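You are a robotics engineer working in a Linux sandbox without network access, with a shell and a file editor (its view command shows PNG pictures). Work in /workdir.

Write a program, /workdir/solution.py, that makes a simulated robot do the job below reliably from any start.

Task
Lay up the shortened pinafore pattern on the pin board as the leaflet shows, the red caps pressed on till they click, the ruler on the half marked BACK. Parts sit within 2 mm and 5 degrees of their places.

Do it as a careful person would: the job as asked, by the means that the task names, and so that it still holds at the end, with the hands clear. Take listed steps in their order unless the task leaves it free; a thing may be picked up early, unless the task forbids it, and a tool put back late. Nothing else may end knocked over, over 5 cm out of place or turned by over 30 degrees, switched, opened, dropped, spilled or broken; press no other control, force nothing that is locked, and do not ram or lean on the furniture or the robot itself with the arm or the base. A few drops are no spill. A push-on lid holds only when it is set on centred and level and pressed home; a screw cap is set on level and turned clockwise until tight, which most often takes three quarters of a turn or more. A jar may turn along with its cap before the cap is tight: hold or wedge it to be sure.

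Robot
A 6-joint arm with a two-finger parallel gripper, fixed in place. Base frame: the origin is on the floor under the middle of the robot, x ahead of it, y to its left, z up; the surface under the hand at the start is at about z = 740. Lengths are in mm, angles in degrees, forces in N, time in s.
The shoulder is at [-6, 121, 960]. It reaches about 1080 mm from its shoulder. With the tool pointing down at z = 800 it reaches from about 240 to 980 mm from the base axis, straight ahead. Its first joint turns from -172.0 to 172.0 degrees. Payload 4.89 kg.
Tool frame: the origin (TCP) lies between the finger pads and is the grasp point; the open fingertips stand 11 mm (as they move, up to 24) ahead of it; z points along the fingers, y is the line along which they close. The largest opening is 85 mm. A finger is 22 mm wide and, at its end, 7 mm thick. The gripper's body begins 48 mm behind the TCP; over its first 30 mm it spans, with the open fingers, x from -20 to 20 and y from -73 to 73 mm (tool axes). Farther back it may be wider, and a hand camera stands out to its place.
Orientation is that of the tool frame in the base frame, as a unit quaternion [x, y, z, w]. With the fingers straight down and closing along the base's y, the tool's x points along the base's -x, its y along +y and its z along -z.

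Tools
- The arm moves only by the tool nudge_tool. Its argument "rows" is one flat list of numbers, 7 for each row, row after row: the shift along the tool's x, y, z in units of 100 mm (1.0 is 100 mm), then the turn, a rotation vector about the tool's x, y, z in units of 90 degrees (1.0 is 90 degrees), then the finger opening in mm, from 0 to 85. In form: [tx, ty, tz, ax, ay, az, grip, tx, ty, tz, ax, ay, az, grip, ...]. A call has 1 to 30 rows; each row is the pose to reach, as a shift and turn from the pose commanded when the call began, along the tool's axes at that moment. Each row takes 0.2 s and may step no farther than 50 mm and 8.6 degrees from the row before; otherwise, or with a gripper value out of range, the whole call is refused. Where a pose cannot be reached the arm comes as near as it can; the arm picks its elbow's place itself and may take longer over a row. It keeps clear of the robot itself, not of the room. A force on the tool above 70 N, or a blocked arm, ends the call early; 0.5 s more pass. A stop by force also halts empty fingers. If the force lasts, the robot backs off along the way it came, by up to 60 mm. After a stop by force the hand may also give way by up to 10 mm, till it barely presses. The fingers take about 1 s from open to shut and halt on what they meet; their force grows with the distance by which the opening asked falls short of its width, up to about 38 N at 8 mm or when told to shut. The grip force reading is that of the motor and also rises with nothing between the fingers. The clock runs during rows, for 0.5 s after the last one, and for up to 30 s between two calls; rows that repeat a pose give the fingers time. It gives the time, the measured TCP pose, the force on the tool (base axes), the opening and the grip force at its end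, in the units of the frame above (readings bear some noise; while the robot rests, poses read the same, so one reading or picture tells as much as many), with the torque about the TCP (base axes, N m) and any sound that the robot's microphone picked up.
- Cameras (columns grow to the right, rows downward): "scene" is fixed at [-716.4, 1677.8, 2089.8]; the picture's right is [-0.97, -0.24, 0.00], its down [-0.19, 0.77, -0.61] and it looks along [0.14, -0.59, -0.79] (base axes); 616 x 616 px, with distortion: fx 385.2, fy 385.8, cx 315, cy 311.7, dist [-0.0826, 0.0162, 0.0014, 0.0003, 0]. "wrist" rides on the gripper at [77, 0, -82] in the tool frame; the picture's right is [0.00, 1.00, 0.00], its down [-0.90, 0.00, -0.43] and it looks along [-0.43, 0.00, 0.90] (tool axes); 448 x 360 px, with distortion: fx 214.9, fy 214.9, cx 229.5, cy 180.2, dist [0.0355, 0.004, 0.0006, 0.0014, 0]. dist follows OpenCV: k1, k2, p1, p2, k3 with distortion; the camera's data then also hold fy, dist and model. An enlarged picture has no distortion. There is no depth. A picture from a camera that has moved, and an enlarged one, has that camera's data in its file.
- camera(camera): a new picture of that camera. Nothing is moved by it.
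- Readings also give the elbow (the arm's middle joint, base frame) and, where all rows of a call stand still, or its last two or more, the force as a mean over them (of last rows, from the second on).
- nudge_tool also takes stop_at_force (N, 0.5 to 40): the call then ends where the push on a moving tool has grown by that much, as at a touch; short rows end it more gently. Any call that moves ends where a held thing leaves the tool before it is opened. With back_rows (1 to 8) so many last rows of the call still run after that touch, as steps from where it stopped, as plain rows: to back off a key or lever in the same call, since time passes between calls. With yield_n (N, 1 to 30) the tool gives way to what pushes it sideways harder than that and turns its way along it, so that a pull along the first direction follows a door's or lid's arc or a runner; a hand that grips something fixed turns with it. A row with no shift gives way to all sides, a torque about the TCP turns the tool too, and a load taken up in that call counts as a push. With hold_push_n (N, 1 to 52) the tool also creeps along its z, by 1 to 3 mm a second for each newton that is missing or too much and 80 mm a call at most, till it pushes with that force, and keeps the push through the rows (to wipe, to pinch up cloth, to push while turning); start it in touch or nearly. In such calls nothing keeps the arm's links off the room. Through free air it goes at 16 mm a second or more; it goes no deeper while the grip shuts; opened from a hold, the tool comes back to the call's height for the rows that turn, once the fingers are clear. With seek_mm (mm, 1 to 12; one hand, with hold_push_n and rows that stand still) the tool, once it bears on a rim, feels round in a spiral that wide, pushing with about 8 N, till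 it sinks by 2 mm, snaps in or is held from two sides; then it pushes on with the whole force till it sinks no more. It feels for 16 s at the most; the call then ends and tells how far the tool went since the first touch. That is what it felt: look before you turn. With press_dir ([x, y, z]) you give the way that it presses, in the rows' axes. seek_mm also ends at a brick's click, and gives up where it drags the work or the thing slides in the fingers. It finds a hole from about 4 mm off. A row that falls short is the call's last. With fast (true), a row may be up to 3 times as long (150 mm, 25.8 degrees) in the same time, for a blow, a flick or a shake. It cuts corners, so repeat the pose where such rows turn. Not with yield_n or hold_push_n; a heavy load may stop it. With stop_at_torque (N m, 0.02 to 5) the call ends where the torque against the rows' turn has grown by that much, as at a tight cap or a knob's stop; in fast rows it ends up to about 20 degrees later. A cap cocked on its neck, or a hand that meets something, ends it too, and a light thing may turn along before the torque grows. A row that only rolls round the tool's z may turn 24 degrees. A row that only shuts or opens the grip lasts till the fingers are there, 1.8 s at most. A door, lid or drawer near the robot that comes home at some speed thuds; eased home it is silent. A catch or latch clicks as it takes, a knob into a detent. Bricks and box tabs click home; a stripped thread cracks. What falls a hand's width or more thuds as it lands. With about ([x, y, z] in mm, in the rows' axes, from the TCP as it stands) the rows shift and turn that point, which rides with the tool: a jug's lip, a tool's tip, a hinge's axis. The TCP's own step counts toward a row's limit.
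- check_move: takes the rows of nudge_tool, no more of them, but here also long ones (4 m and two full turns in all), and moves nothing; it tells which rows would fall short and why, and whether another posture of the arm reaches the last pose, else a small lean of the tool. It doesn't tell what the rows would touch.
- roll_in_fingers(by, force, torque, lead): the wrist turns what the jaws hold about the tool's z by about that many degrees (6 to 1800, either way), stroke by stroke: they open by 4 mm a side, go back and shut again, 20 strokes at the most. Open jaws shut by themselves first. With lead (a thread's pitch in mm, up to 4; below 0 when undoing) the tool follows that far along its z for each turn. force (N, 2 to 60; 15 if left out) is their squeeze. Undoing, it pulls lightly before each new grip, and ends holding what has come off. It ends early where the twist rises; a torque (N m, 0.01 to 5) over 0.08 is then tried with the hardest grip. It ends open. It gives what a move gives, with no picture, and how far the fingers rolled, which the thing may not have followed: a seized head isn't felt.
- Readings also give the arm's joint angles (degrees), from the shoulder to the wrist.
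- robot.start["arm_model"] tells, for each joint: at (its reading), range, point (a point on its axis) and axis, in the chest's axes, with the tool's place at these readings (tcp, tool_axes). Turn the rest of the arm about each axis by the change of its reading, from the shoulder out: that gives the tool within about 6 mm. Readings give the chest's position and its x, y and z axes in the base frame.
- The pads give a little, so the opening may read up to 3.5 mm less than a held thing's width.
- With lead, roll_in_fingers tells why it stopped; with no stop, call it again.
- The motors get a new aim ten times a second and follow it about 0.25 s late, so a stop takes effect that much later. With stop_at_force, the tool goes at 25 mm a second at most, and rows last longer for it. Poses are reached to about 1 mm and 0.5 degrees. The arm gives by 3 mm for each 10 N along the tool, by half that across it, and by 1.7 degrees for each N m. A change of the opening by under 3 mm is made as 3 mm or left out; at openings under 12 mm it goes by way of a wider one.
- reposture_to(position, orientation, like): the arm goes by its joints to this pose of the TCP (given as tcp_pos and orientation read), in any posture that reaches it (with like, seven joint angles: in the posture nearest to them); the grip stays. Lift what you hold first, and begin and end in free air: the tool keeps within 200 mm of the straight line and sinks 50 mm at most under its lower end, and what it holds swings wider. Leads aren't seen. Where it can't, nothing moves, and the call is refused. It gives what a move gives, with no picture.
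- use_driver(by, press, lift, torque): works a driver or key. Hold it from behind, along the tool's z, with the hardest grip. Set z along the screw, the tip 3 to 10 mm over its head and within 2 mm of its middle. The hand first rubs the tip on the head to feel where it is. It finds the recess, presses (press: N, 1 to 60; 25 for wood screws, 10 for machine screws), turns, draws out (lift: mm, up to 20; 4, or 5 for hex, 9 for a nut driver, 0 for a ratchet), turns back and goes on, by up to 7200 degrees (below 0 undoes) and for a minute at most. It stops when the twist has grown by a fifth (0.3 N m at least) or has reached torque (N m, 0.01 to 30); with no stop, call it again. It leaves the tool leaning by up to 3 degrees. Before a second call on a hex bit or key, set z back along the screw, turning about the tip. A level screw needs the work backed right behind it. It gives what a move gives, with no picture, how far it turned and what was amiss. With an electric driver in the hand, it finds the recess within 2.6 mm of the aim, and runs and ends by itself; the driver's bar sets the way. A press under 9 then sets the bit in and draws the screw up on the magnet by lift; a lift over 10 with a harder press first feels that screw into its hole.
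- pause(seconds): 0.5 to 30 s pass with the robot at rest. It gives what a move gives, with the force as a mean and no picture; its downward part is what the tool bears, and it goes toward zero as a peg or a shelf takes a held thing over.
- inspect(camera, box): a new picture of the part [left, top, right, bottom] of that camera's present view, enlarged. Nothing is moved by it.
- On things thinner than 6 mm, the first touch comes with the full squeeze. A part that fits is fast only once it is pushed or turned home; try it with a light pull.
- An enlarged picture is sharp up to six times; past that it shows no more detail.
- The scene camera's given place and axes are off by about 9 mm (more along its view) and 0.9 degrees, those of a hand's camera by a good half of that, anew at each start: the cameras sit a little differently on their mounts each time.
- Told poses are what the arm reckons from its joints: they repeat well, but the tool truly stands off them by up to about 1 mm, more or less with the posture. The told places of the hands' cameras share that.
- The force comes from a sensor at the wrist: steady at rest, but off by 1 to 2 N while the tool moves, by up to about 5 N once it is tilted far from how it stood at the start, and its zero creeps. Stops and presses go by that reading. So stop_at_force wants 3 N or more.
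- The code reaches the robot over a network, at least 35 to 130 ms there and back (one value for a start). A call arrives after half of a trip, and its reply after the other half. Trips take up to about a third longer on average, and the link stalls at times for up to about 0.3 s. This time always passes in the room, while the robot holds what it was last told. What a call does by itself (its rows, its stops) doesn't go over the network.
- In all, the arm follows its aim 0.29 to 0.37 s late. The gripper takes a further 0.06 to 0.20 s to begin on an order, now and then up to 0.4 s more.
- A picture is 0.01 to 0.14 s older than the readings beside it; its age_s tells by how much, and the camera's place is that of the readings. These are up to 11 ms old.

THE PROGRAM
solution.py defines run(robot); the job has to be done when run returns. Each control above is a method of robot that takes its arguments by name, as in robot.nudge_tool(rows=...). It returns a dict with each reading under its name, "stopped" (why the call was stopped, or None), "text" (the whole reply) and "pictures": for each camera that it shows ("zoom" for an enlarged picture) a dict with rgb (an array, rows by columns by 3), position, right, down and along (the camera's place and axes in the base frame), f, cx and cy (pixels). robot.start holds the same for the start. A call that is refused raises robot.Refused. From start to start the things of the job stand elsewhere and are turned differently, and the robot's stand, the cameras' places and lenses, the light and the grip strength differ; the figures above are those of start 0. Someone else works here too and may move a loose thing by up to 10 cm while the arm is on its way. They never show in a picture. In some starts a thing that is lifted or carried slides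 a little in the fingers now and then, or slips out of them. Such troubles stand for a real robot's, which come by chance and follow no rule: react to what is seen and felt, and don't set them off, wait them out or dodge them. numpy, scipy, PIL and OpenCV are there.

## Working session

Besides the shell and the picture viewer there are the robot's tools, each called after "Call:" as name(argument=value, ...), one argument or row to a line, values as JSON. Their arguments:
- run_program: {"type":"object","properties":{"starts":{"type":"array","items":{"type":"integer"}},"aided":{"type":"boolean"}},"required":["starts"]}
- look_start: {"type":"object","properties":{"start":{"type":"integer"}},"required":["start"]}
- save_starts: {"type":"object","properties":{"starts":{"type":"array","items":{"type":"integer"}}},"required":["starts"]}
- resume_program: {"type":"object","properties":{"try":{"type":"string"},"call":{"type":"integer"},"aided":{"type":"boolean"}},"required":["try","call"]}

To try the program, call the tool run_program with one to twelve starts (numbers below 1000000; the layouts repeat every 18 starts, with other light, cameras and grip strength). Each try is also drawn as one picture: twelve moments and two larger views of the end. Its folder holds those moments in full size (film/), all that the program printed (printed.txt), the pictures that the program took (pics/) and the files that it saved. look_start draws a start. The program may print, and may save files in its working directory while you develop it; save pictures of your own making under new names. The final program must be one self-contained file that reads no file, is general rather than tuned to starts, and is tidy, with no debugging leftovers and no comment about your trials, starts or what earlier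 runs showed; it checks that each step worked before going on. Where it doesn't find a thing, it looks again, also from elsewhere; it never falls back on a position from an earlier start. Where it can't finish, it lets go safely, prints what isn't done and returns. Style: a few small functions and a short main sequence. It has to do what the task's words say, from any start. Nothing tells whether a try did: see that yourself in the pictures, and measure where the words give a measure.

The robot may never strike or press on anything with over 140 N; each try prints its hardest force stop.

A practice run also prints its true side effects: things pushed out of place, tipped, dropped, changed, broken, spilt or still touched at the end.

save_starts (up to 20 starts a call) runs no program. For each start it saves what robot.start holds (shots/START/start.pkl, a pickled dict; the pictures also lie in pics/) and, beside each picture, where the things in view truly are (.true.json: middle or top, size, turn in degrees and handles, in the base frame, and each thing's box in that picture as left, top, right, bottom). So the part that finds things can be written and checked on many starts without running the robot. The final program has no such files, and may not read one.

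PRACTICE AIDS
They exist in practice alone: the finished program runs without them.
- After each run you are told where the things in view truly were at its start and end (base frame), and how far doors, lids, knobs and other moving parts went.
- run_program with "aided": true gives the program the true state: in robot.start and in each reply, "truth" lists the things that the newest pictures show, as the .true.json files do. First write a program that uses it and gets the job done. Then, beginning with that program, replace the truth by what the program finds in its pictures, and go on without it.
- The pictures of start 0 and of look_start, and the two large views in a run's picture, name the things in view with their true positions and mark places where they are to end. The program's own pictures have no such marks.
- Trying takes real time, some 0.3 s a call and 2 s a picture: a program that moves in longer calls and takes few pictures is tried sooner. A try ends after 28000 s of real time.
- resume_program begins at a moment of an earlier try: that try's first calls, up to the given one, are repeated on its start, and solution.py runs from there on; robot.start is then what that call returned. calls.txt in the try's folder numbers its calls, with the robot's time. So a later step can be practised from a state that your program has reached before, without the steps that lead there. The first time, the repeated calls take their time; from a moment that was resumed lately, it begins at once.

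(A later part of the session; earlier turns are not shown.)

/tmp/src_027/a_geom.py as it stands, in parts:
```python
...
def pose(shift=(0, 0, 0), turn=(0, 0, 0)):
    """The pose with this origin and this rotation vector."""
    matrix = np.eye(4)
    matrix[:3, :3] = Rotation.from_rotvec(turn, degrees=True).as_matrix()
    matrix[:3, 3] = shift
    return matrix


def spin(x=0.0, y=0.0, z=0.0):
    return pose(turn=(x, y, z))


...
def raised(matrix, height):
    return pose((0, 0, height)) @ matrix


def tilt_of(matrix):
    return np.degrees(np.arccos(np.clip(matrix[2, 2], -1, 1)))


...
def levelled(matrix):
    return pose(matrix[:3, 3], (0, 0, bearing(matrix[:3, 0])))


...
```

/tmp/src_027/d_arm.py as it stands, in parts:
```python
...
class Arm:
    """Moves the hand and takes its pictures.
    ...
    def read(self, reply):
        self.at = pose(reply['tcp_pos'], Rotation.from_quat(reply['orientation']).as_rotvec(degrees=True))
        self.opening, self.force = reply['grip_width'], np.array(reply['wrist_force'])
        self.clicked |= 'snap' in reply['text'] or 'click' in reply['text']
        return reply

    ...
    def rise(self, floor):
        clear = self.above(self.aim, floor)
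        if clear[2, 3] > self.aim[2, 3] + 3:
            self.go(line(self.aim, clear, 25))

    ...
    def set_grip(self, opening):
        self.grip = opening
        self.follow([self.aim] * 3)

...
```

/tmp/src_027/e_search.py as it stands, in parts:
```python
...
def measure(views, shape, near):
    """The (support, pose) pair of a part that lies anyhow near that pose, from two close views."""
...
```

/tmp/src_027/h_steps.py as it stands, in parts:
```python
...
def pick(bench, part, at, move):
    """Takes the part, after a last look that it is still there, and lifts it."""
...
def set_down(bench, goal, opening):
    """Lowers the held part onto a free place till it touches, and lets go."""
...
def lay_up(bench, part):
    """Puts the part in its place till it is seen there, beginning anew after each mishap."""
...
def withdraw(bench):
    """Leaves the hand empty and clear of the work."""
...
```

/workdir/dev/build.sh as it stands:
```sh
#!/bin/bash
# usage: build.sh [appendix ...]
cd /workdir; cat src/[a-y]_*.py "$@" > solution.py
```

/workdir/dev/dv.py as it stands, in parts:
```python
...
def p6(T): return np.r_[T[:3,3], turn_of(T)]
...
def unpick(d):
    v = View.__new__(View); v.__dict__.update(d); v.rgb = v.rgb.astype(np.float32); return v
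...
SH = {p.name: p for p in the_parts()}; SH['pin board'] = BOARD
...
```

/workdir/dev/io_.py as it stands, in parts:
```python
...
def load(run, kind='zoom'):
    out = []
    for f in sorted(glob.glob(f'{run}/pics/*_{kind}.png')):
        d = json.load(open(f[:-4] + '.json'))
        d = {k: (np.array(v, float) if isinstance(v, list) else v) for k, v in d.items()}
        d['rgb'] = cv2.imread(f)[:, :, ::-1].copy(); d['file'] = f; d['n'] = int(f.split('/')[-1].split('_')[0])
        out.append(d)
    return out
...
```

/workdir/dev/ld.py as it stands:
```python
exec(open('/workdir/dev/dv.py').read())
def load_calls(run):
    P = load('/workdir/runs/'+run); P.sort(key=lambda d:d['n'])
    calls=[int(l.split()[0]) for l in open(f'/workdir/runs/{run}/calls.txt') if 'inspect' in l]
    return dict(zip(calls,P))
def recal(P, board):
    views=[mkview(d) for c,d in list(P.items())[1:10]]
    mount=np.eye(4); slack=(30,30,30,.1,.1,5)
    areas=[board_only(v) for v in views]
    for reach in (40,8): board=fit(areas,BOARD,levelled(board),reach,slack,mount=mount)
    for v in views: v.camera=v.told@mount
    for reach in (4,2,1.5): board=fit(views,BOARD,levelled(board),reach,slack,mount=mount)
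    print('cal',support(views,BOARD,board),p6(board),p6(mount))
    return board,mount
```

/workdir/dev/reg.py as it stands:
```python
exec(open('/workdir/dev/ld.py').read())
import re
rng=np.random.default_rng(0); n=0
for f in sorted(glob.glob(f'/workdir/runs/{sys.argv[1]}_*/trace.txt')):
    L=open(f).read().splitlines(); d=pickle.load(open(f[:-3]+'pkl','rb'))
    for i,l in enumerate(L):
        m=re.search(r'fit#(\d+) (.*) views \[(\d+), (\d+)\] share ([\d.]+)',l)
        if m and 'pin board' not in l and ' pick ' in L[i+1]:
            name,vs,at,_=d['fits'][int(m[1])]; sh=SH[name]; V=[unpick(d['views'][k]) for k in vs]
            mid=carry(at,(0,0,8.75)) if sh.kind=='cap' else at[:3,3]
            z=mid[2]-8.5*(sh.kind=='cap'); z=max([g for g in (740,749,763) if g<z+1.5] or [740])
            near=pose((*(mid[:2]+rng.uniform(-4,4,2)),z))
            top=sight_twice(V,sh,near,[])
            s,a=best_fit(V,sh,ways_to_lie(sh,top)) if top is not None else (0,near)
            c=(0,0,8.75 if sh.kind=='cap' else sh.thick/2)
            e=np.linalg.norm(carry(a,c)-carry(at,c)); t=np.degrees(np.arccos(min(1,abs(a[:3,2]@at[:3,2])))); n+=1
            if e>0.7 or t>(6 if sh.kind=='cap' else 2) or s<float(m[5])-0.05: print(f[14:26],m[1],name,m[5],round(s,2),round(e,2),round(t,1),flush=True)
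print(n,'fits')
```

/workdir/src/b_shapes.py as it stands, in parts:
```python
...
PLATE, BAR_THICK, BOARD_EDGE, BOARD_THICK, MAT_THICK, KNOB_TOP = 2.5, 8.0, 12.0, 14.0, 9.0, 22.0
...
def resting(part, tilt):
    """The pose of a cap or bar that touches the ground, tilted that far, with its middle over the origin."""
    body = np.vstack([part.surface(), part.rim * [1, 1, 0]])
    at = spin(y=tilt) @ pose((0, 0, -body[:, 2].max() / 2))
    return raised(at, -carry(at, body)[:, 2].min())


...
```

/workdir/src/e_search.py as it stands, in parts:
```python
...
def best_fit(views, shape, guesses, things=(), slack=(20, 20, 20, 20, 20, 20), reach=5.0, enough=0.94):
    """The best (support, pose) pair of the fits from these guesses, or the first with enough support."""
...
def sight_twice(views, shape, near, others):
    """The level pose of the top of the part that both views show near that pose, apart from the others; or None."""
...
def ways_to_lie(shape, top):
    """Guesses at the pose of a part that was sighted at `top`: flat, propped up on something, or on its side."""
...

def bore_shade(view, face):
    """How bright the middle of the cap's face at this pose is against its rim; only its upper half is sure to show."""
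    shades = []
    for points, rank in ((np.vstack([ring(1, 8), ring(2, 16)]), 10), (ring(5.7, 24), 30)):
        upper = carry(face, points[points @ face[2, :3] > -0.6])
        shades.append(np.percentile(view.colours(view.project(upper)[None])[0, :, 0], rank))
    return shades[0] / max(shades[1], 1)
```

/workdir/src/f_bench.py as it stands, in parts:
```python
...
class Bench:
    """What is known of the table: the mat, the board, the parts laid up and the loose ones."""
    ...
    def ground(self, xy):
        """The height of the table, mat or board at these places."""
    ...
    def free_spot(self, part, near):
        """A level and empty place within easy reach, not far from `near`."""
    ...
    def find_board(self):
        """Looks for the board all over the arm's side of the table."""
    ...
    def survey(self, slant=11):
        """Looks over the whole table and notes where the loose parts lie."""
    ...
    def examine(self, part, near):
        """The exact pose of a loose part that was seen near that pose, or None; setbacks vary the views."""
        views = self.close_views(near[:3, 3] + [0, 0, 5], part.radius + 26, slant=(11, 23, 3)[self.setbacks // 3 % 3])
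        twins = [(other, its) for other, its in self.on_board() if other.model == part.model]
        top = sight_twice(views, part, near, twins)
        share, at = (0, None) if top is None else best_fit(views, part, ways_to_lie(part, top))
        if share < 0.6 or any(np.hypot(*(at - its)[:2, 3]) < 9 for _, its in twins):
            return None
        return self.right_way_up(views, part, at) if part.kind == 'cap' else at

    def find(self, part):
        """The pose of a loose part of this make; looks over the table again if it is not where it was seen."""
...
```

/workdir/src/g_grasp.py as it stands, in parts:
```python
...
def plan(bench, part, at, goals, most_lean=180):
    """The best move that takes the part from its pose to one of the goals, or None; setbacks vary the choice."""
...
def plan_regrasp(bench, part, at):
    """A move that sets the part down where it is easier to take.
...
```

View /workdir/v.png

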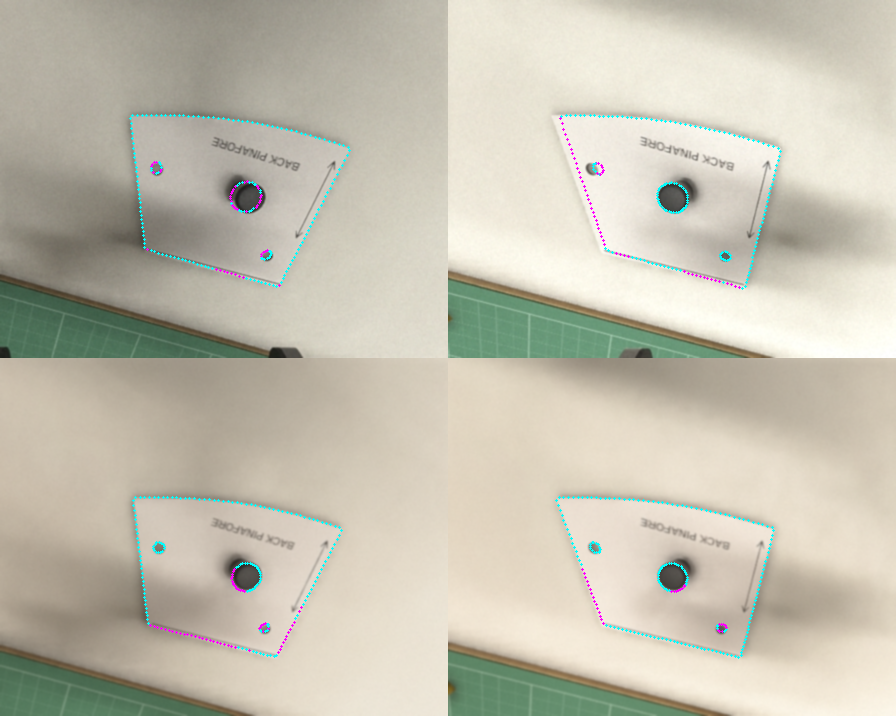

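```bash
cd /workdir && cat > /tmp/a.py <<'E'
exec(open('/workdir/dev/ld.py').read())
for run,i in (('025_start140',19),('026_start158',17),('025_start137',31),('026_start149',20)):
    d=pickle.load(open(f'/workdir/runs/{run}/trace.pkl','rb'))
    name,vs,at,_=d['fits'][i]; sh=SH[name]; V=[unpick(d['views'][k]) for k in vs]
    z=740.7 if at[2,3]<745 else 749.7
    print(run,p6(at))
    for off in ((0,0),(3,-2),(-3,1),(1,3)):
        near=pose((*(at[:2,3]+off),z))
        top=sight_twice(V,sh,near,[])
        s,a=best_fit(V,sh,ways_to_lie(sh,top))
        g=raised(top,z-top[2,3])
        s2,a2=best_fit(V,sh,[g,g@spin(z=180)])
        s3,a3=best_fit(V,sh,[g,g@spin(z=180)],slack=(20,20,.3,.2,.2,20))
        print('  top',p6(top)[[0,1,2,5]],'|',round(s,2),a[:3,3],round(tilt_of(a),1),'|',round(s2,2),a2[:3,3],round(tilt_of(a2),1),'|',round(s3,2),a3[:3,3],round(tilt_of(a3),1))
E
python3 /tmp/a.py
```

```text
025_start140 [358.9   86.52 737.86   2.05   3.62 -89.42]
  top [357.99  86.42 742.29 -90.  ] | 0.73 [358.71  86.29 737.34] 5.2 | 0.7 [358.17  86.31 740.37] 2.8 | 0.89 [358.75  86.4  740.62] 0.1
  top [357.8   86.42 743.2  -90.  ] | 0.73 [358.76  86.26 737.5 ] 5.1 | 0.7 [358.17  86.31 740.37] 2.8 | 0.89 [358.75  86.4  740.62] 0.1
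  top [358.42  86.62 739.84 -90.  ] | 0.74 [358.75  86.27 737.5 ] 5.0 | 0.7 [358.17  86.31 740.37] 2.8 | 0.89 [358.75  86.4  740.62] 0.1
  top [358.42  86.62 739.84 -90.  ] | 0.74 [358.75  86.27 737.5 ] 5.0 | 0.7 [358.17  86.31 740.37] 2.8 | 0.89 [358.75  86.4  740.62] 0.1
026_start158 [358.4   87.35 739.6   -1.87   1.79 -89.29]
  top [358.3   87.25 743.2  -90.  ] | 0.77 [358.4   87.35 739.61] 2.3 | 0.77 [358.4   87.35 739.6 ] 2.3 | 0.91 [358.68  87.39 739.99] 0.1
  top [357.3   87.25 743.2  -90.  ] | 0.77 [358.4   87.35 739.61] 2.3 | 0.77 [358.4   87.35 739.61] 2.3 | 0.91 [358.68  87.39 739.99] 0.1
  top [358.11  87.51 739.69 -90.  ] | 0.77 [358.4   87.35 739.6 ] 2.3 | 0.77 [358.4   87.35 739.6 ] 2.3 | 0.91 [358.68  87.39 739.99] 0.1
  top [358.11  87.51 739.69 -90.  ] | 0.77 [358.4   87.35 739.6 ] 2.3 | 0.77 [358.4   87.35 739.6 ] 2.3 | 0.91 [358.68  87.39 739.99] 0.1
025_start137 [ 373.08  501.8   740.72   -0.43    0.04 -164.55]
  top [ 373.57  502.29  743.2  -165.  ] | 0.83 [373.07 501.8  740.76] 0.3 | 0.82 [373.07 501.8  740.76] 0.2 | 0.82 [373.06 501.79 740.77] 0.1
  top [ 372.57  502.29  743.2  -165.  ] | 0.83 [373.01 501.83 740.84] 0.3 | 0.82 [373.07 501.8  740.76] 0.3 | 0.81 [373.07 501.79 740.77] 0.1
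  top [ 372.57  501.29  743.2  -165.  ] | 0.83 [373.07 501.8  740.76] 0.2 | 0.82 [373.07 501.8  740.76] 0.2 | 0.82 [373.07 501.8  740.77] 0.1
  top [ 372.57  501.29  743.2  -165.  ] | 0.83 [373.07 501.8  740.76] 0.2 | 0.82 [373.07 501.8  740.76] 0.2 | 0.82 [373.07 501.8  740.77] 0.1
026_start149 [849.43 686.95 749.2    0.38  -0.44 126.9 ]
  top [851.22 687.67 750.24 127.5 ] | 0.85 [849.42 686.95 749.2 ] 0.5 | 0.85 [849.43 686.95 749.21] 0.4 | 0.85 [849.44 686.94 749.28] 0.1
  top [850.2  687.66 750.24 127.5 ] | 0.85 [849.43 686.95 749.2 ] 0.5 | 0.85 [849.43 686.95 749.21] 0.4 | 0.85 [849.44 686.94 749.28] 0.1
  top [848.92 686.44 752.2  127.5 ] | 0.85 [849.43 686.95 749.21] 0.5 | 0.85 [849.43 686.95 749.2 ] 0.4 | 0.84 [849.44 686.94 749.28] 0.1
  top [848.92 686.44 752.2  127.5 ] | 0.85 [849.43 686.95 749.21] 0.5 | 0.85 [849.43 686.95 749.2 ] 0.4 | 0.84 [849.44 686.94 749.28] 0.1
```

```bash
cd /workdir && python3 - <<'E'
def sub(f,a,b):
    s=open(f).read(); assert a in s,(f,a); open(f,'w').write(s.replace(a,b))
sub('src/e_search.py','''def bore_shade(''','''def measure(views, shape, top, ground):
    """The (support, pose) pair of a part that was sighted at `top`, and may well lie flat at the height `ground`."""
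    flat = best_fit(views, shape, [raised(top, ground - top[2, 3])], slack=(20, 20, 0.3, 0.2, 0.2, 20))
    return max(flat, best_fit(views, shape, ways_to_lie(shape, top)), key=lambda pair: pair[0])


def bore_shade(''')
sub('src/f_bench.py','''        share, at = (0, None) if top is None else best_fit(views, part, ways_to_lie(part, top))
''','''        share, at = (0, None) if top is None else measure(views, part, top, self.ground(top[None, :2, 3])[0])
''')
sub('dev/reg.py','best_fit(V,sh,ways_to_lie(sh,top)) if','measure(V,sh,top,z+0.3) if')
E
(OMP_NUM_THREADS=1 python3 dev/reg.py 025 > /tmp/r1.txt 2>&1 & OMP_NUM_THREADS=1 python3 dev/reg.py 026 > /tmp/r2.txt 2>&1; wait); cat /tmp/r1.txt /tmp/r2.txt
cat > dev/res215.py <<'E'


# ---- dev: resume with the first 7 parts laid; afterwards only the bar
def _run(robot):
    bench = Bench(Arm(robot))
    bench.arm.set_grip(60); bench.arm.rise(900)
    bench.find_board()
    bench.laid = bench.parts[:7]
    bench.survey()
    try:
        for part in bench.parts[7:]:
            lay_up(bench, part)
        print('The pattern is laid up.')
    except Trouble as trouble:
        print('Stopped', trouble)
    withdraw(bench)
E
dev/build.sh dev/trace.py dev/res215.py
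```

```text
025_start140 19 back skirt 0.73 0.89 2.75 3.7
185 fits
026_start158 17 back skirt 0.77 0.91 0.44 2.3
180 fits
```

Call:
resume_program(
  try="027_start215",
  call=503,
)

```text
start 215: the program crashed; ended at 761 s after 0 calls; force stops 0; side effects: none; picture: runs/028_start215/film.png
truly, at the start (base frame, mm): pin board middle [645.0, 360.0, 767.0], turned -90.0 degrees; back bodice template middle [711.0, 128.0, 760.0], turned -94.0 degrees; back skirt template middle [393.0, 104.0, 751.0], turned 178.0 degrees; back side strip middle [703.0, 54.0, 760.0], turned -112.0 degrees; joining bar middle [429.0, -42.0, 744.0], turned 11.0 degrees; front bodice template middle [711.0, 592.0, 760.0], turned -86.0 degrees; front skirt template middle [424.0, 576.0, 755.0], turned 70.0 degrees; front side strip middle [736.0, 702.0, 760.0], turned -91.0 degrees; joining bar middle [529.0, 639.0, 753.0], turned 160.0 degrees; seam ruler middle [705.0, -8.0, 760.0], turned -90.0 degrees; press cap middle [512.0, -82.0, 749.0], turned -133.0 degrees; press cap middle [573.0, 149.0, 758.0], turned -131.0 degrees; pattern work board middle [635.0, 360.0, 744.0], turned -90.0 degrees; pattern leaflet middle [914.0, 287.0, 873.0], turned -90.0 degrees
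truly, at the end (base frame, mm): pin board middle [645.0, 360.0, 767.0], turned -90.0 degrees; back bodice template middle [694.0, 320.0, 774.0], turned -90.0 degrees; back skirt template middle [584.0, 300.0, 774.0], turned -90.0 degrees; back side strip middle [633.0, 258.0, 774.0], turned -90.0 degrees; joining bar middle [627.0, 381.0, 770.0], turned 90.0 degrees; front bodice template middle [693.0, 401.0, 774.0], turned -90.0 degrees; front skirt template middle [584.0, 422.0, 774.0], turned -90.0 degrees; front side strip middle [633.0, 462.0, 774.0], turned -90.0 degrees; joining bar middle [654.0, 364.0, 772.0], turned 90.0 degrees; seam ruler middle [705.0, -8.0, 760.0], turned -90.0 degrees; press cap middle [573.0, 149.0, 758.0], turned -131.0 degrees; press cap middle [635.0, 699.0, 758.0], turned -13.0 degrees; pattern work board middle [635.0, 360.0, 744.0], turned -90.0 degrees; pattern leaflet middle [914.0, 287.0, 873.0], turned -90.0 degrees
truly, parts that move: brown carton left bottom flap turns from 90 (shut) to 0 (open) degrees: 0 at the start, 0 to 0 on the way, 0 at the end; brown carton front bottom flap turns from 90 (shut) to 0 (open) degrees: 0 at the start, 0 to 0 on the way, 0 at the end; brown carton back bottom flap turns from 90 (shut) to 0 (open) degrees: 0 at the start, 0 to 0 on the way, 0 at the end
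Traceback (most recent call last):
  File "solution.py", line 1306, in run
    try: _run(_Robot(robot))
         ~~~~^^^^^^^^^^^^^^^
  File "solution.py", line 1312, in _run
    bench = Bench(Arm(robot))
                  ~~~^^^^^^^
  File "solution.py", line 407, in __init__
    self.lens = View(robot.start['pictures']['wrist'], self.at, self.opening)
                     ~~~~~~~~~~~~~~~~~~~~~~~^^^^^^^^^
KeyError: 'wrist'
```

```bash
cd /workdir && python3 - <<'E'
import pickle,numpy as np
board,mount=pickle.load(open('/tmp/215.pkl','rb'))
open('dev/res215.py','w').write(f'''

# ---- dev: resume with the first 7 parts laid
def _run(robot):
    robot.start = dict(robot.start, pictures=robot.camera(camera='wrist')['pictures'])
    bench = Bench(Arm(robot))
    bench.arm.mount = np.array({mount.tolist()}); bench.board = levelled(np.array({board.tolist()}))
    bench.table = bench.board[2, 3] - MAT_THICK
    bench.laid = bench.parts[:7]
    bench.survey()
    try:
        for part in bench.parts[7:9]:
            lay_up(bench, part)
        print('bar and cap laid')
    except Trouble as trouble:
        print('Stopped', trouble)
    withdraw(bench)
''')
E
dev/build.sh dev/trace.py dev/res215.py
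```

```text
(no output)
```

Call:
resume_program(
  try="027_start215",
  call=503,
)

```text
start 215: the program ran to its end; ended at 940 s after 131 calls; force stops 0; side effects: none; picture: runs/029_start215/film.png
truly, at the start (base frame, mm): pin board middle [645.0, 360.0, 767.0], turned -90.0 degrees; back bodice template middle [711.0, 128.0, 760.0], turned -94.0 degrees; back skirt template middle [393.0, 104.0, 751.0], turned 178.0 degrees; back side strip middle [703.0, 54.0, 760.0], turned -112.0 degrees; joining bar middle [429.0, -42.0, 744.0], turned 11.0 degrees; front bodice template middle [711.0, 592.0, 760.0], turned -86.0 degrees; front skirt template middle [424.0, 576.0, 755.0], turned 70.0 degrees; front side strip middle [736.0, 702.0, 760.0], turned -91.0 degrees; joining bar middle [529.0, 639.0, 753.0], turned 160.0 degrees; seam ruler middle [705.0, -8.0, 760.0], turned -90.0 degrees; press cap middle [512.0, -82.0, 749.0], turned -133.0 degrees; press cap middle [573.0, 149.0, 758.0], turned -131.0 degrees; pattern work board middle [635.0, 360.0, 744.0], turned -90.0 degrees; pattern leaflet middle [914.0, 287.0, 873.0], turned -90.0 degrees
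truly, at the end (base frame, mm): pin board middle [645.0, 360.0, 767.0], turned -90.0 degrees; back bodice template middle [693.0, 320.0, 774.0], turned -90.0 degrees; back skirt template middle [584.0, 300.0, 774.0], turned -90.0 degrees; back side strip middle [633.0, 258.0, 774.0], turned -90.0 degrees; joining bar middle [627.0, 380.0, 770.0], turned 91.0 degrees; front bodice template middle [693.0, 401.0, 774.0], turned -90.0 degrees; front skirt template middle [584.0, 422.0, 774.0], turned -90.0 degrees; front side strip middle [633.0, 462.0, 774.0], turned -90.0 degrees; joining bar middle [627.0, 339.0, 770.0], turned 90.0 degrees; seam ruler middle [705.0, -8.0, 760.0], turned -90.0 degrees; press cap middle [645.0, 380.0, 783.0], turned 80.0 degrees; press cap middle [635.0, 699.0, 758.0], turned -13.0 degrees; pattern work board middle [635.0, 360.0, 744.0], turned -90.0 degrees; pattern leaflet middle [914.0, 287.0, 873.0], turned -90.0 degrees; brown carton left bottom flap middle [430.0, 470.0, 508.0], turned to 0.0 degrees (shut 90.0, open 0.0); brown carton back bottom flap middle [426.0, 285.0, 511.0], turned to 0.0 degrees (shut 90.0, open 0.0)
truly, parts that move: brown carton left bottom flap turns from 90 (shut) to 0 (open) degrees: 0 at the start, 0 to 0 on the way, 0 at the end; brown carton front bottom flap turns from 90 (shut) to 0 (open) degrees: 0 at the start, 0 to 0 on the way, 0 at the end; brown carton back bottom flap turns from 90 (shut) to 0 (open) degrees: 0 at the start, 0 to 0 on the way, 0 at the end
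bar and cap laid
```

```bash
cd /workdir && grep -v "feel\|settle" runs/029_start215/trace.txt | cut -c1-200 | head -20; python3 - <<'E'
s=open('dev/res215.py').read()
a=s.index('    try:'); 
s=s[:a]+'''    bar = bench.parts[7]
    try:
        for near, yaws in (((560, 620), (30, 45, 15)), ((450, 100), (120, 135, 105, 90))):
            at = bench.find(bar)
            spot = bench.free_spot(bar, np.array(near))
            move = plan(bench, bar, at, [spot @ spin(z=yaw + h) @ resting(bar, 88) @ spin(z=half) for yaw in yaws for h in (0, 180) for half in (0, 180)])
            pick(bench, bar, at, move); set_down(bench, move.goal, move.grasp.opening)
            bench.survey()
            if near[0] == 560:
                at = bench.find(bar); move = plan_regrasp(bench, bar, at)
                pick(bench, bar, at, move); set_down(bench, move.goal, move.grasp.opening)
        lay_up(bench, bar)
        print('bar laid')
    except Trouble as trouble:
        print('Stopped', trouble)
    withdraw(bench)
'''
open('dev/res215b.py','w').write(s)
E
dev/build.sh dev/trace.py dev/res215b.py
```

```text
[46] survey [('seam ruler', [705.0, -6.0]), ('cap', [440.0, 723.0]), ('cap', [517.0, -79.0]), ('cap', [574.0, 153.0]), ('cap', [637.0, 701.0]), ('bar', [651.0, 366.0])]
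[46] == back joining bar
[52]    fit#0 back joining bar views [15, 16] share 0.52 at [653.29 364.41 763.32] tilt 0.0 vs start [ 0.37  1.   -0.14  0.02 -0.01 -0.73]
[52]    fit#1 back joining bar views [15, 16] share 0.92 at [653.01 368.5  769.88] tilt 47.0 vs start [-3.72  0.72  4.66 -0.49 46.98  0.22]
[52]   pick back joining bar at [653.  368.5 769.9] tilt 47 lean 10 w 56/68 tooltilt 37 j6 -81 st 518 -> [626. 342. 766.]
[59]    grip 48 -> 56.0 F [-2.   2.3 -0.5]
[65]    fit#2 back joining bar views [18] share 0.98 at [624.03 343.73 808.97] tilt 2.2 vs start [ 1.58  1.4   0.23 -0.21  2.05  0.15]
[67]    board#3 share 0.84 [644.02 360.89 749.04 -90.07]
[71]    fit#4 back joining bar views [20] share 0.93 at [624.98 340.53 808.29] tilt 0.6 vs start [-0.28  0.19  0.14  0.14  0.35  0.12]
[73]    board#5 share 0.88 [644.17 360.64 749.05 -90.1 ]
[77]    grip 68 -> 67.9 F [ 0.3 -0.4  0.1]
[85]    board#6 share 0.86 [644.55 361.42 749.83 -90.17]
[85]    fit#7 back joining bar views [22, 23] share 0.88 at [626.12 340.84 766.74] tilt 0.9 vs start [ 0.64  0.04  0.41 -0.49 -0.76  0.19]
[85]   in place back joining bar True [ 0.64  0.04  0.41 -0.49 -0.76  0.19]
[85] == front bodice cap
[91]    fit#8 front bodice cap views [24, 25] share 0.97 at [440.01 718.7  740.36] tilt 0.1 vs start [ 0.1   0.09 -0.09  0.08  0.05 -9.31]
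[91]    fit#9 front bodice cap views [24, 25] share 0.96 at [439.95 718.79 740.36] tilt 0.8 vs start [ 0.04  0.18 -1.26  0.62  0.5  -9.5 ]
[91]   pick front bodice cap at [440.  718.7 740.5] tilt 0 lean 0 w 16.0/28.0 tooltilt 0 j6 4 st 704 -> [644. 381. 774.]
[99]    grip 8.0 -> 15.7 F [0.  0.4 0.2]
[106]    fit#10 front bodice cap views [27] share 1.00 at [644.16 382.95 808.96] tilt 0.2 vs start [ 0.3   1.02 -0.29  0.   -0.01 -0.17]
```

Call:
resume_program(
  try="027_start215",
  call=503,
)

```text
start 215: the program ran to its end; ended at 1297 s after 370 calls; force stops 0; side effects: none; picture: runs/030_start215/film.png
truly, at the start (base frame, mm): pin board middle [645.0, 360.0, 767.0], turned -90.0 degrees; back bodice template middle [711.0, 128.0, 760.0], turned -94.0 degrees; back skirt template middle [393.0, 104.0, 751.0], turned 178.0 degrees; back side strip middle [703.0, 54.0, 760.0], turned -112.0 degrees; joining bar middle [429.0, -42.0, 744.0], turned 11.0 degrees; front bodice template middle [711.0, 592.0, 760.0], turned -86.0 degrees; front skirt template middle [424.0, 576.0, 755.0], turned 70.0 degrees; front side strip middle [736.0, 702.0, 760.0], turned -91.0 degrees; joining bar middle [529.0, 639.0, 753.0], turned 160.0 degrees; seam ruler middle [705.0, -8.0, 760.0], turned -90.0 degrees; press cap middle [512.0, -82.0, 749.0], turned -133.0 degrees; press cap middle [573.0, 149.0, 758.0], turned -131.0 degrees; pattern work board middle [635.0, 360.0, 744.0], turned -90.0 degrees; pattern leaflet middle [914.0, 287.0, 873.0], turned -90.0 degrees
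truly, at the end (base frame, mm): pin board middle [645.0, 360.0, 767.0], turned -90.0 degrees; back bodice template middle [694.0, 320.0, 774.0], turned -90.0 degrees; back skirt template middle [584.0, 300.0, 774.0], turned -90.0 degrees; back side strip middle [633.0, 258.0, 774.0], turned -90.0 degrees; joining bar middle [627.0, 380.0, 770.0], turned 90.0 degrees; front bodice template middle [693.0, 401.0, 774.0], turned -90.0 degrees; front skirt template middle [584.0, 422.0, 774.0], turned -90.0 degrees; front side strip middle [633.0, 462.0, 774.0], turned -90.0 degrees; joining bar middle [627.0, 340.0, 770.0], turned 90.0 degrees; seam ruler middle [705.0, -8.0, 760.0], turned -90.0 degrees; press cap middle [635.0, 699.0, 758.0], turned -13.0 degrees; pattern work board middle [635.0, 360.0, 744.0], turned -90.0 degrees; pattern leaflet middle [914.0, 287.0, 873.0], turned -90.0 degrees; brown carton left bottom flap middle [430.0, 470.0, 508.0], turned to 0.0 degrees (shut 90.0, open 0.0); brown carton front bottom flap middle [426.0, 435.0, 502.0], turned to 0.0 degrees (shut 90.0, open 0.0); brown carton back bottom flap middle [426.0, 285.0, 511.0], turned to 0.0 degrees (shut 90.0, open 0.0)
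truly, parts that move: brown carton left bottom flap turns from 90 (shut) to 0 (open) degrees: 0 at the start, 0 to 0 on the way, 0 at the end; brown carton front bottom flap turns from 90 (shut) to 0 (open) degrees: 0 at the start, 0 to 0 on the way, 0 at the end; brown carton back bottom flap turns from 90 (shut) to 0 (open) degrees: 0 at the start, 0 to 0 on the way, 0 at the end
Trying again: the back joining bar is no longer where it was.
Trying again: the back joining bar slipped out of the fingers.
bar laid
```

```bash
cd /workdir; grep -v "feel\|settle\|board#" runs/030_start215/trace.txt | cut -c1-210
```

```text
[46] survey [('seam ruler', [705.0, -6.0]), ('cap', [440.0, 723.0]), ('cap', [517.0, -79.0]), ('cap', [574.0, 153.0]), ('cap', [637.0, 701.0]), ('bar', [653.0, 366.0])]
[52]    fit#0 back joining bar views [15, 16] share 0.45 at [653.65 364.8  763.4 ] tilt 0.1 vs start [-1.27 -0.76 -0.05 -0.05 -0.02 -2.58]
[52]    fit#1 back joining bar views [15, 16] share 0.94 at [653.18 368.62 769.47] tilt 47.1 vs start [  2.55  -0.3    6.98   0.34 -47.13   0.24]
[52]   pick back joining bar at [653.2 368.6 769.5] tilt 47 lean 55 w 56/68 tooltilt 8 j6 -67 st 610 -> [376. 515. 749.]
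[60]    grip 48 -> 56.0 F [0.2 0.1 3.2]
[61]   set_down [376. 515. 749.] tilt 88
[66]    grip 68 -> 67.6 F [-0.4  1.7  0. ]
[113] survey [('seam ruler', [705.0, -6.0]), ('cap', [440.0, 722.0]), ('cap', [517.0, -79.0]), ('cap', [575.0, 153.0]), ('cap', [634.0, 704.0]), ('bar', [371.0, 512.0])]
[119]    fit#2 back joining bar views [33, 34] share 0.18 at [379.25 514.87 740.52] tilt 0.0 vs start [-1.24  0.49  0.07 -0.    0.   -0.58]
[119]    fit#3 back joining bar views [33, 34] share 0.30 at [377.39 511.47 731.06] tilt 32.5 vs start [  2.07   2.5    3.39  27.2  -17.85  -0.11]
[164] survey [('seam ruler', [705.0, -6.0]), ('cap', [440.0, 722.0]), ('cap', [517.0, -79.0]), ('cap', [575.0, 153.0]), ('cap', [634.0, 704.0]), ('bar', [367.0, 516.0])]
[170]    fit#4 back joining bar views [50, 51] share 0.34 at [375.28 513.85 740.32] tilt 0.2 vs start [ 0.84  1.27 -0.13 -0.03 -0.15 -2.77]
[170]    fit#5 back joining bar views [50, 51] share 0.97 at [373.19 514.88 747.99] tilt 90.2 vs start [  0.19   3.51  19.05  -2.72 -90.14  -1.93]
[170]   pick back joining bar at [373.2 514.9 748. ] tilt 90 lean 70 w 56/68 tooltilt 20 j6 2 st 400 -> [375. 424. 746.]
[177]    grip 48 -> 56.0 F [-0.4  0.4 -0.8]
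[178]   set_down [375. 424. 746.] tilt 35
[183]    grip 68 -> 67.9 F [-0.2 -1.4  1. ]
[191]    fit#6 back joining bar views [53, 54] share 0.97 at [373.92 424.68 740.39] tilt 0.1 vs start [-0.64  0.02 -0.06  0.06 -0.1  -0.45]
[191]    fit#7 back joining bar views [53, 54] share 0.97 at [373.94 424.73 740.39] tilt 0.7 vs start [-0.59  0.04  1.45  0.29 -0.65 -0.42]
[191]   pick back joining bar at [373.9 424.7 740.4] tilt 0 lean 35 w 56/68 tooltilt 35 j6 -7 st 279 -> [563.  66. 758.]
[198]    grip 48 -> 56.0 F [-1.1  1.6 -0.4]
[199]   set_down [563.  66. 758.] tilt 88
[204]    grip 68 -> 67.6 F [-3.   3.1 -0.5]
[251] survey [('seam ruler', [705.0, -6.0]), ('cap', [440.0, 722.0]), ('cap', [517.0, -79.0]), ('cap', [575.0, 153.0]), ('cap', [635.0, 704.0]), ('bar', [561.0, 64.0])]
[251] == back joining bar
[257]    fit#8 back joining bar views [71, 72] share 0.45 at [562.02  62.76 749.58] tilt 0.1 vs start [ 0.57  1.62  0.13  0.02 -0.05  0.08]
[257]    fit#9 back joining bar views [71, 72] share 0.75 at [562.03  59.33 758.57] tilt 96.3 vs start [  4.     1.63   8.37   0.07 -96.31   0.08]
[257]   pick back joining bar at [562.   59.3 758.6] tilt 96 lean 35 w 56/68 tooltilt 49 j6 49 st 417 -> [373. 332. 740.]
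[262] TROUBLE in pick the back joining bar is no longer where it was
[270]    fit#10 pin board views [74, 75] share 0.43 at [643.03 363.42 749.44] tilt 0.0 vs start [-1.49 -1.08 -0.01 -0.    0.   -0.12]
[270]   follow_board [643.03 363.42 749.44  -0.    -0.   -90.08]
[276]    fit#12 back joining bar views [76, 77] share 0.15 at [626.69 341.26 766.86] tilt 2.9 vs start [ 0.13  0.57  0.18  2.91 -0.12  0.98]
[276]   in place back joining bar False [ 0.13  0.57  0.18  2.91 -0.12  0.98]
[282]    fit#13 back joining bar views [78, 79] share 0.36 at [562.12  62.3  749.28] tilt 0.0 vs start [-0.58 -0.56 -0.17  0.01  0.02  1.78]
[282]    fit#14 back joining bar views [78, 79] share 0.76 at [561.79  68.62 758.47] tilt 90.8 vs start [  5.69   0.32   5.4    4.07 -90.73   4.  ]
[282]   pick back joining bar at [561.8  68.6 758.5] tilt 91 lean 60 w 56/68 tooltilt 29 j6 -83 st 422 -> [371. 331. 746.]
[289]    grip 48 -> 56.0 F [ 0.8 -1.8  0.4]
[290]   set_down [371. 331. 746.] tilt 35
[295]    grip 68 -> 67.9 F [-0.9  0.5 -0.5]
[303]    fit#15 back joining bar views [81, 82] share 0.83 at [370.33 331.98 740.46] tilt 0.2 vs start [-0.4   0.45  0.01  0.09  0.16 -0.16]
[303]    fit#16 back joining bar views [81, 82] share 0.88 at [370.53 332.07 740.42] tilt 1.8 vs start [-0.63  0.47 -2.03  0.34  1.81 -0.16]
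[303]   pick back joining bar at [370.5 332.1 740.4] tilt 2 lean 0 w 56/68 tooltilt 2 j6 0 st 329 -> [626. 341. 767.]
[310]    grip 48 -> 56.0 F [-0.8  0.3  0. ]
[312]    reply: stopped in row 2: the held thing left the tool; the commanded pose is now the measured one | 
[312] TROUBLE in go the back joining bar slipped out of the fingers
[313]    grip 48 -> 48.1 F [-0.4 -0.6 -1.1]
[320]    fit#17 pin board views [84, 85] share 0.38 at [642.78 363.24 750.15] tilt 0.0 vs start [-1.87 -1.78 -0.02 -0.   -0.   -0.03]
[320]   follow_board [642.78 363.24 750.15  -0.    -0.   -90.14]
[326]    fit#19 back joining bar views [86, 87] share 0.13 at [626.26 341.59 767.17] tilt 0.4 vs start [-0.08  0.24  0.21  0.15  0.33  1.23]
[326]   in place back joining bar False [-0.08  0.24  0.21  0.15  0.33  1.23]
[332]    fit#20 back joining bar views [88, 89] share 0.95 at [371.89 327.7  739.85] tilt 0.0 vs start [-0.42 -0.85 -0.6   0.02  0.03 -1.58]
[332]    fit#21 back joining bar views [88, 89] share 0.94 at [371.9  327.68 739.67] tilt 0.2 vs start [-0.41 -0.88  2.39  0.08  0.24 -1.55]
[332]   pick back joining bar at [371.9 327.7 739.8] tilt 0 lean 0 w 56/68 tooltilt 0 j6 16 st 335 -> [626. 342. 767.]
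[339]    grip 48 -> 56.0 F [-0.4 -0.7  2.9]
[347]    fit#22 back joining bar views [91] share 0.99 at [625.92 343.03 809.14] tilt 1.1 vs start [ 1.48  0.91 -0.31  1.12  0.97  0.53]
[353]    fit#24 back joining bar views [93] share 0.99 at [625.07 340.98 807.9 ] tilt 0.4 vs start [ 0.13 -0.02 -0.15 -0.12 -0.01 -0.15]
[361]    grip 68 -> 67.9 F [-0.5  0.1 -0.2]
[369]    fit#27 back joining bar views [95, 96] share 0.87 at [625.6  342.01 766.6 ] tilt 0.6 vs start [-0.44 -0.58  0.02 -0.34 -0.52 -0.16]
[369]   in place back joining bar True [-0.44 -0.58  0.02 -0.34 -0.52 -0.16]
```

```bash
cd /workdir && dev/build.sh && cp solution.py sol_031.py && md5sum solution.py && wc -l solution.py && awk 'length>120' solution.py; grep -n "open(\|pickle\|trace\|truth\|resting_cap\|dev" solution.py; python3 -c "
import runpy; g=runpy.run_path('solution.py'); print('loads', len(g['the_parts']()))"
```

```text
6d754cf9b516246db9dd0e690d28a091  solution.py
1241 solution.py
loads 13
```

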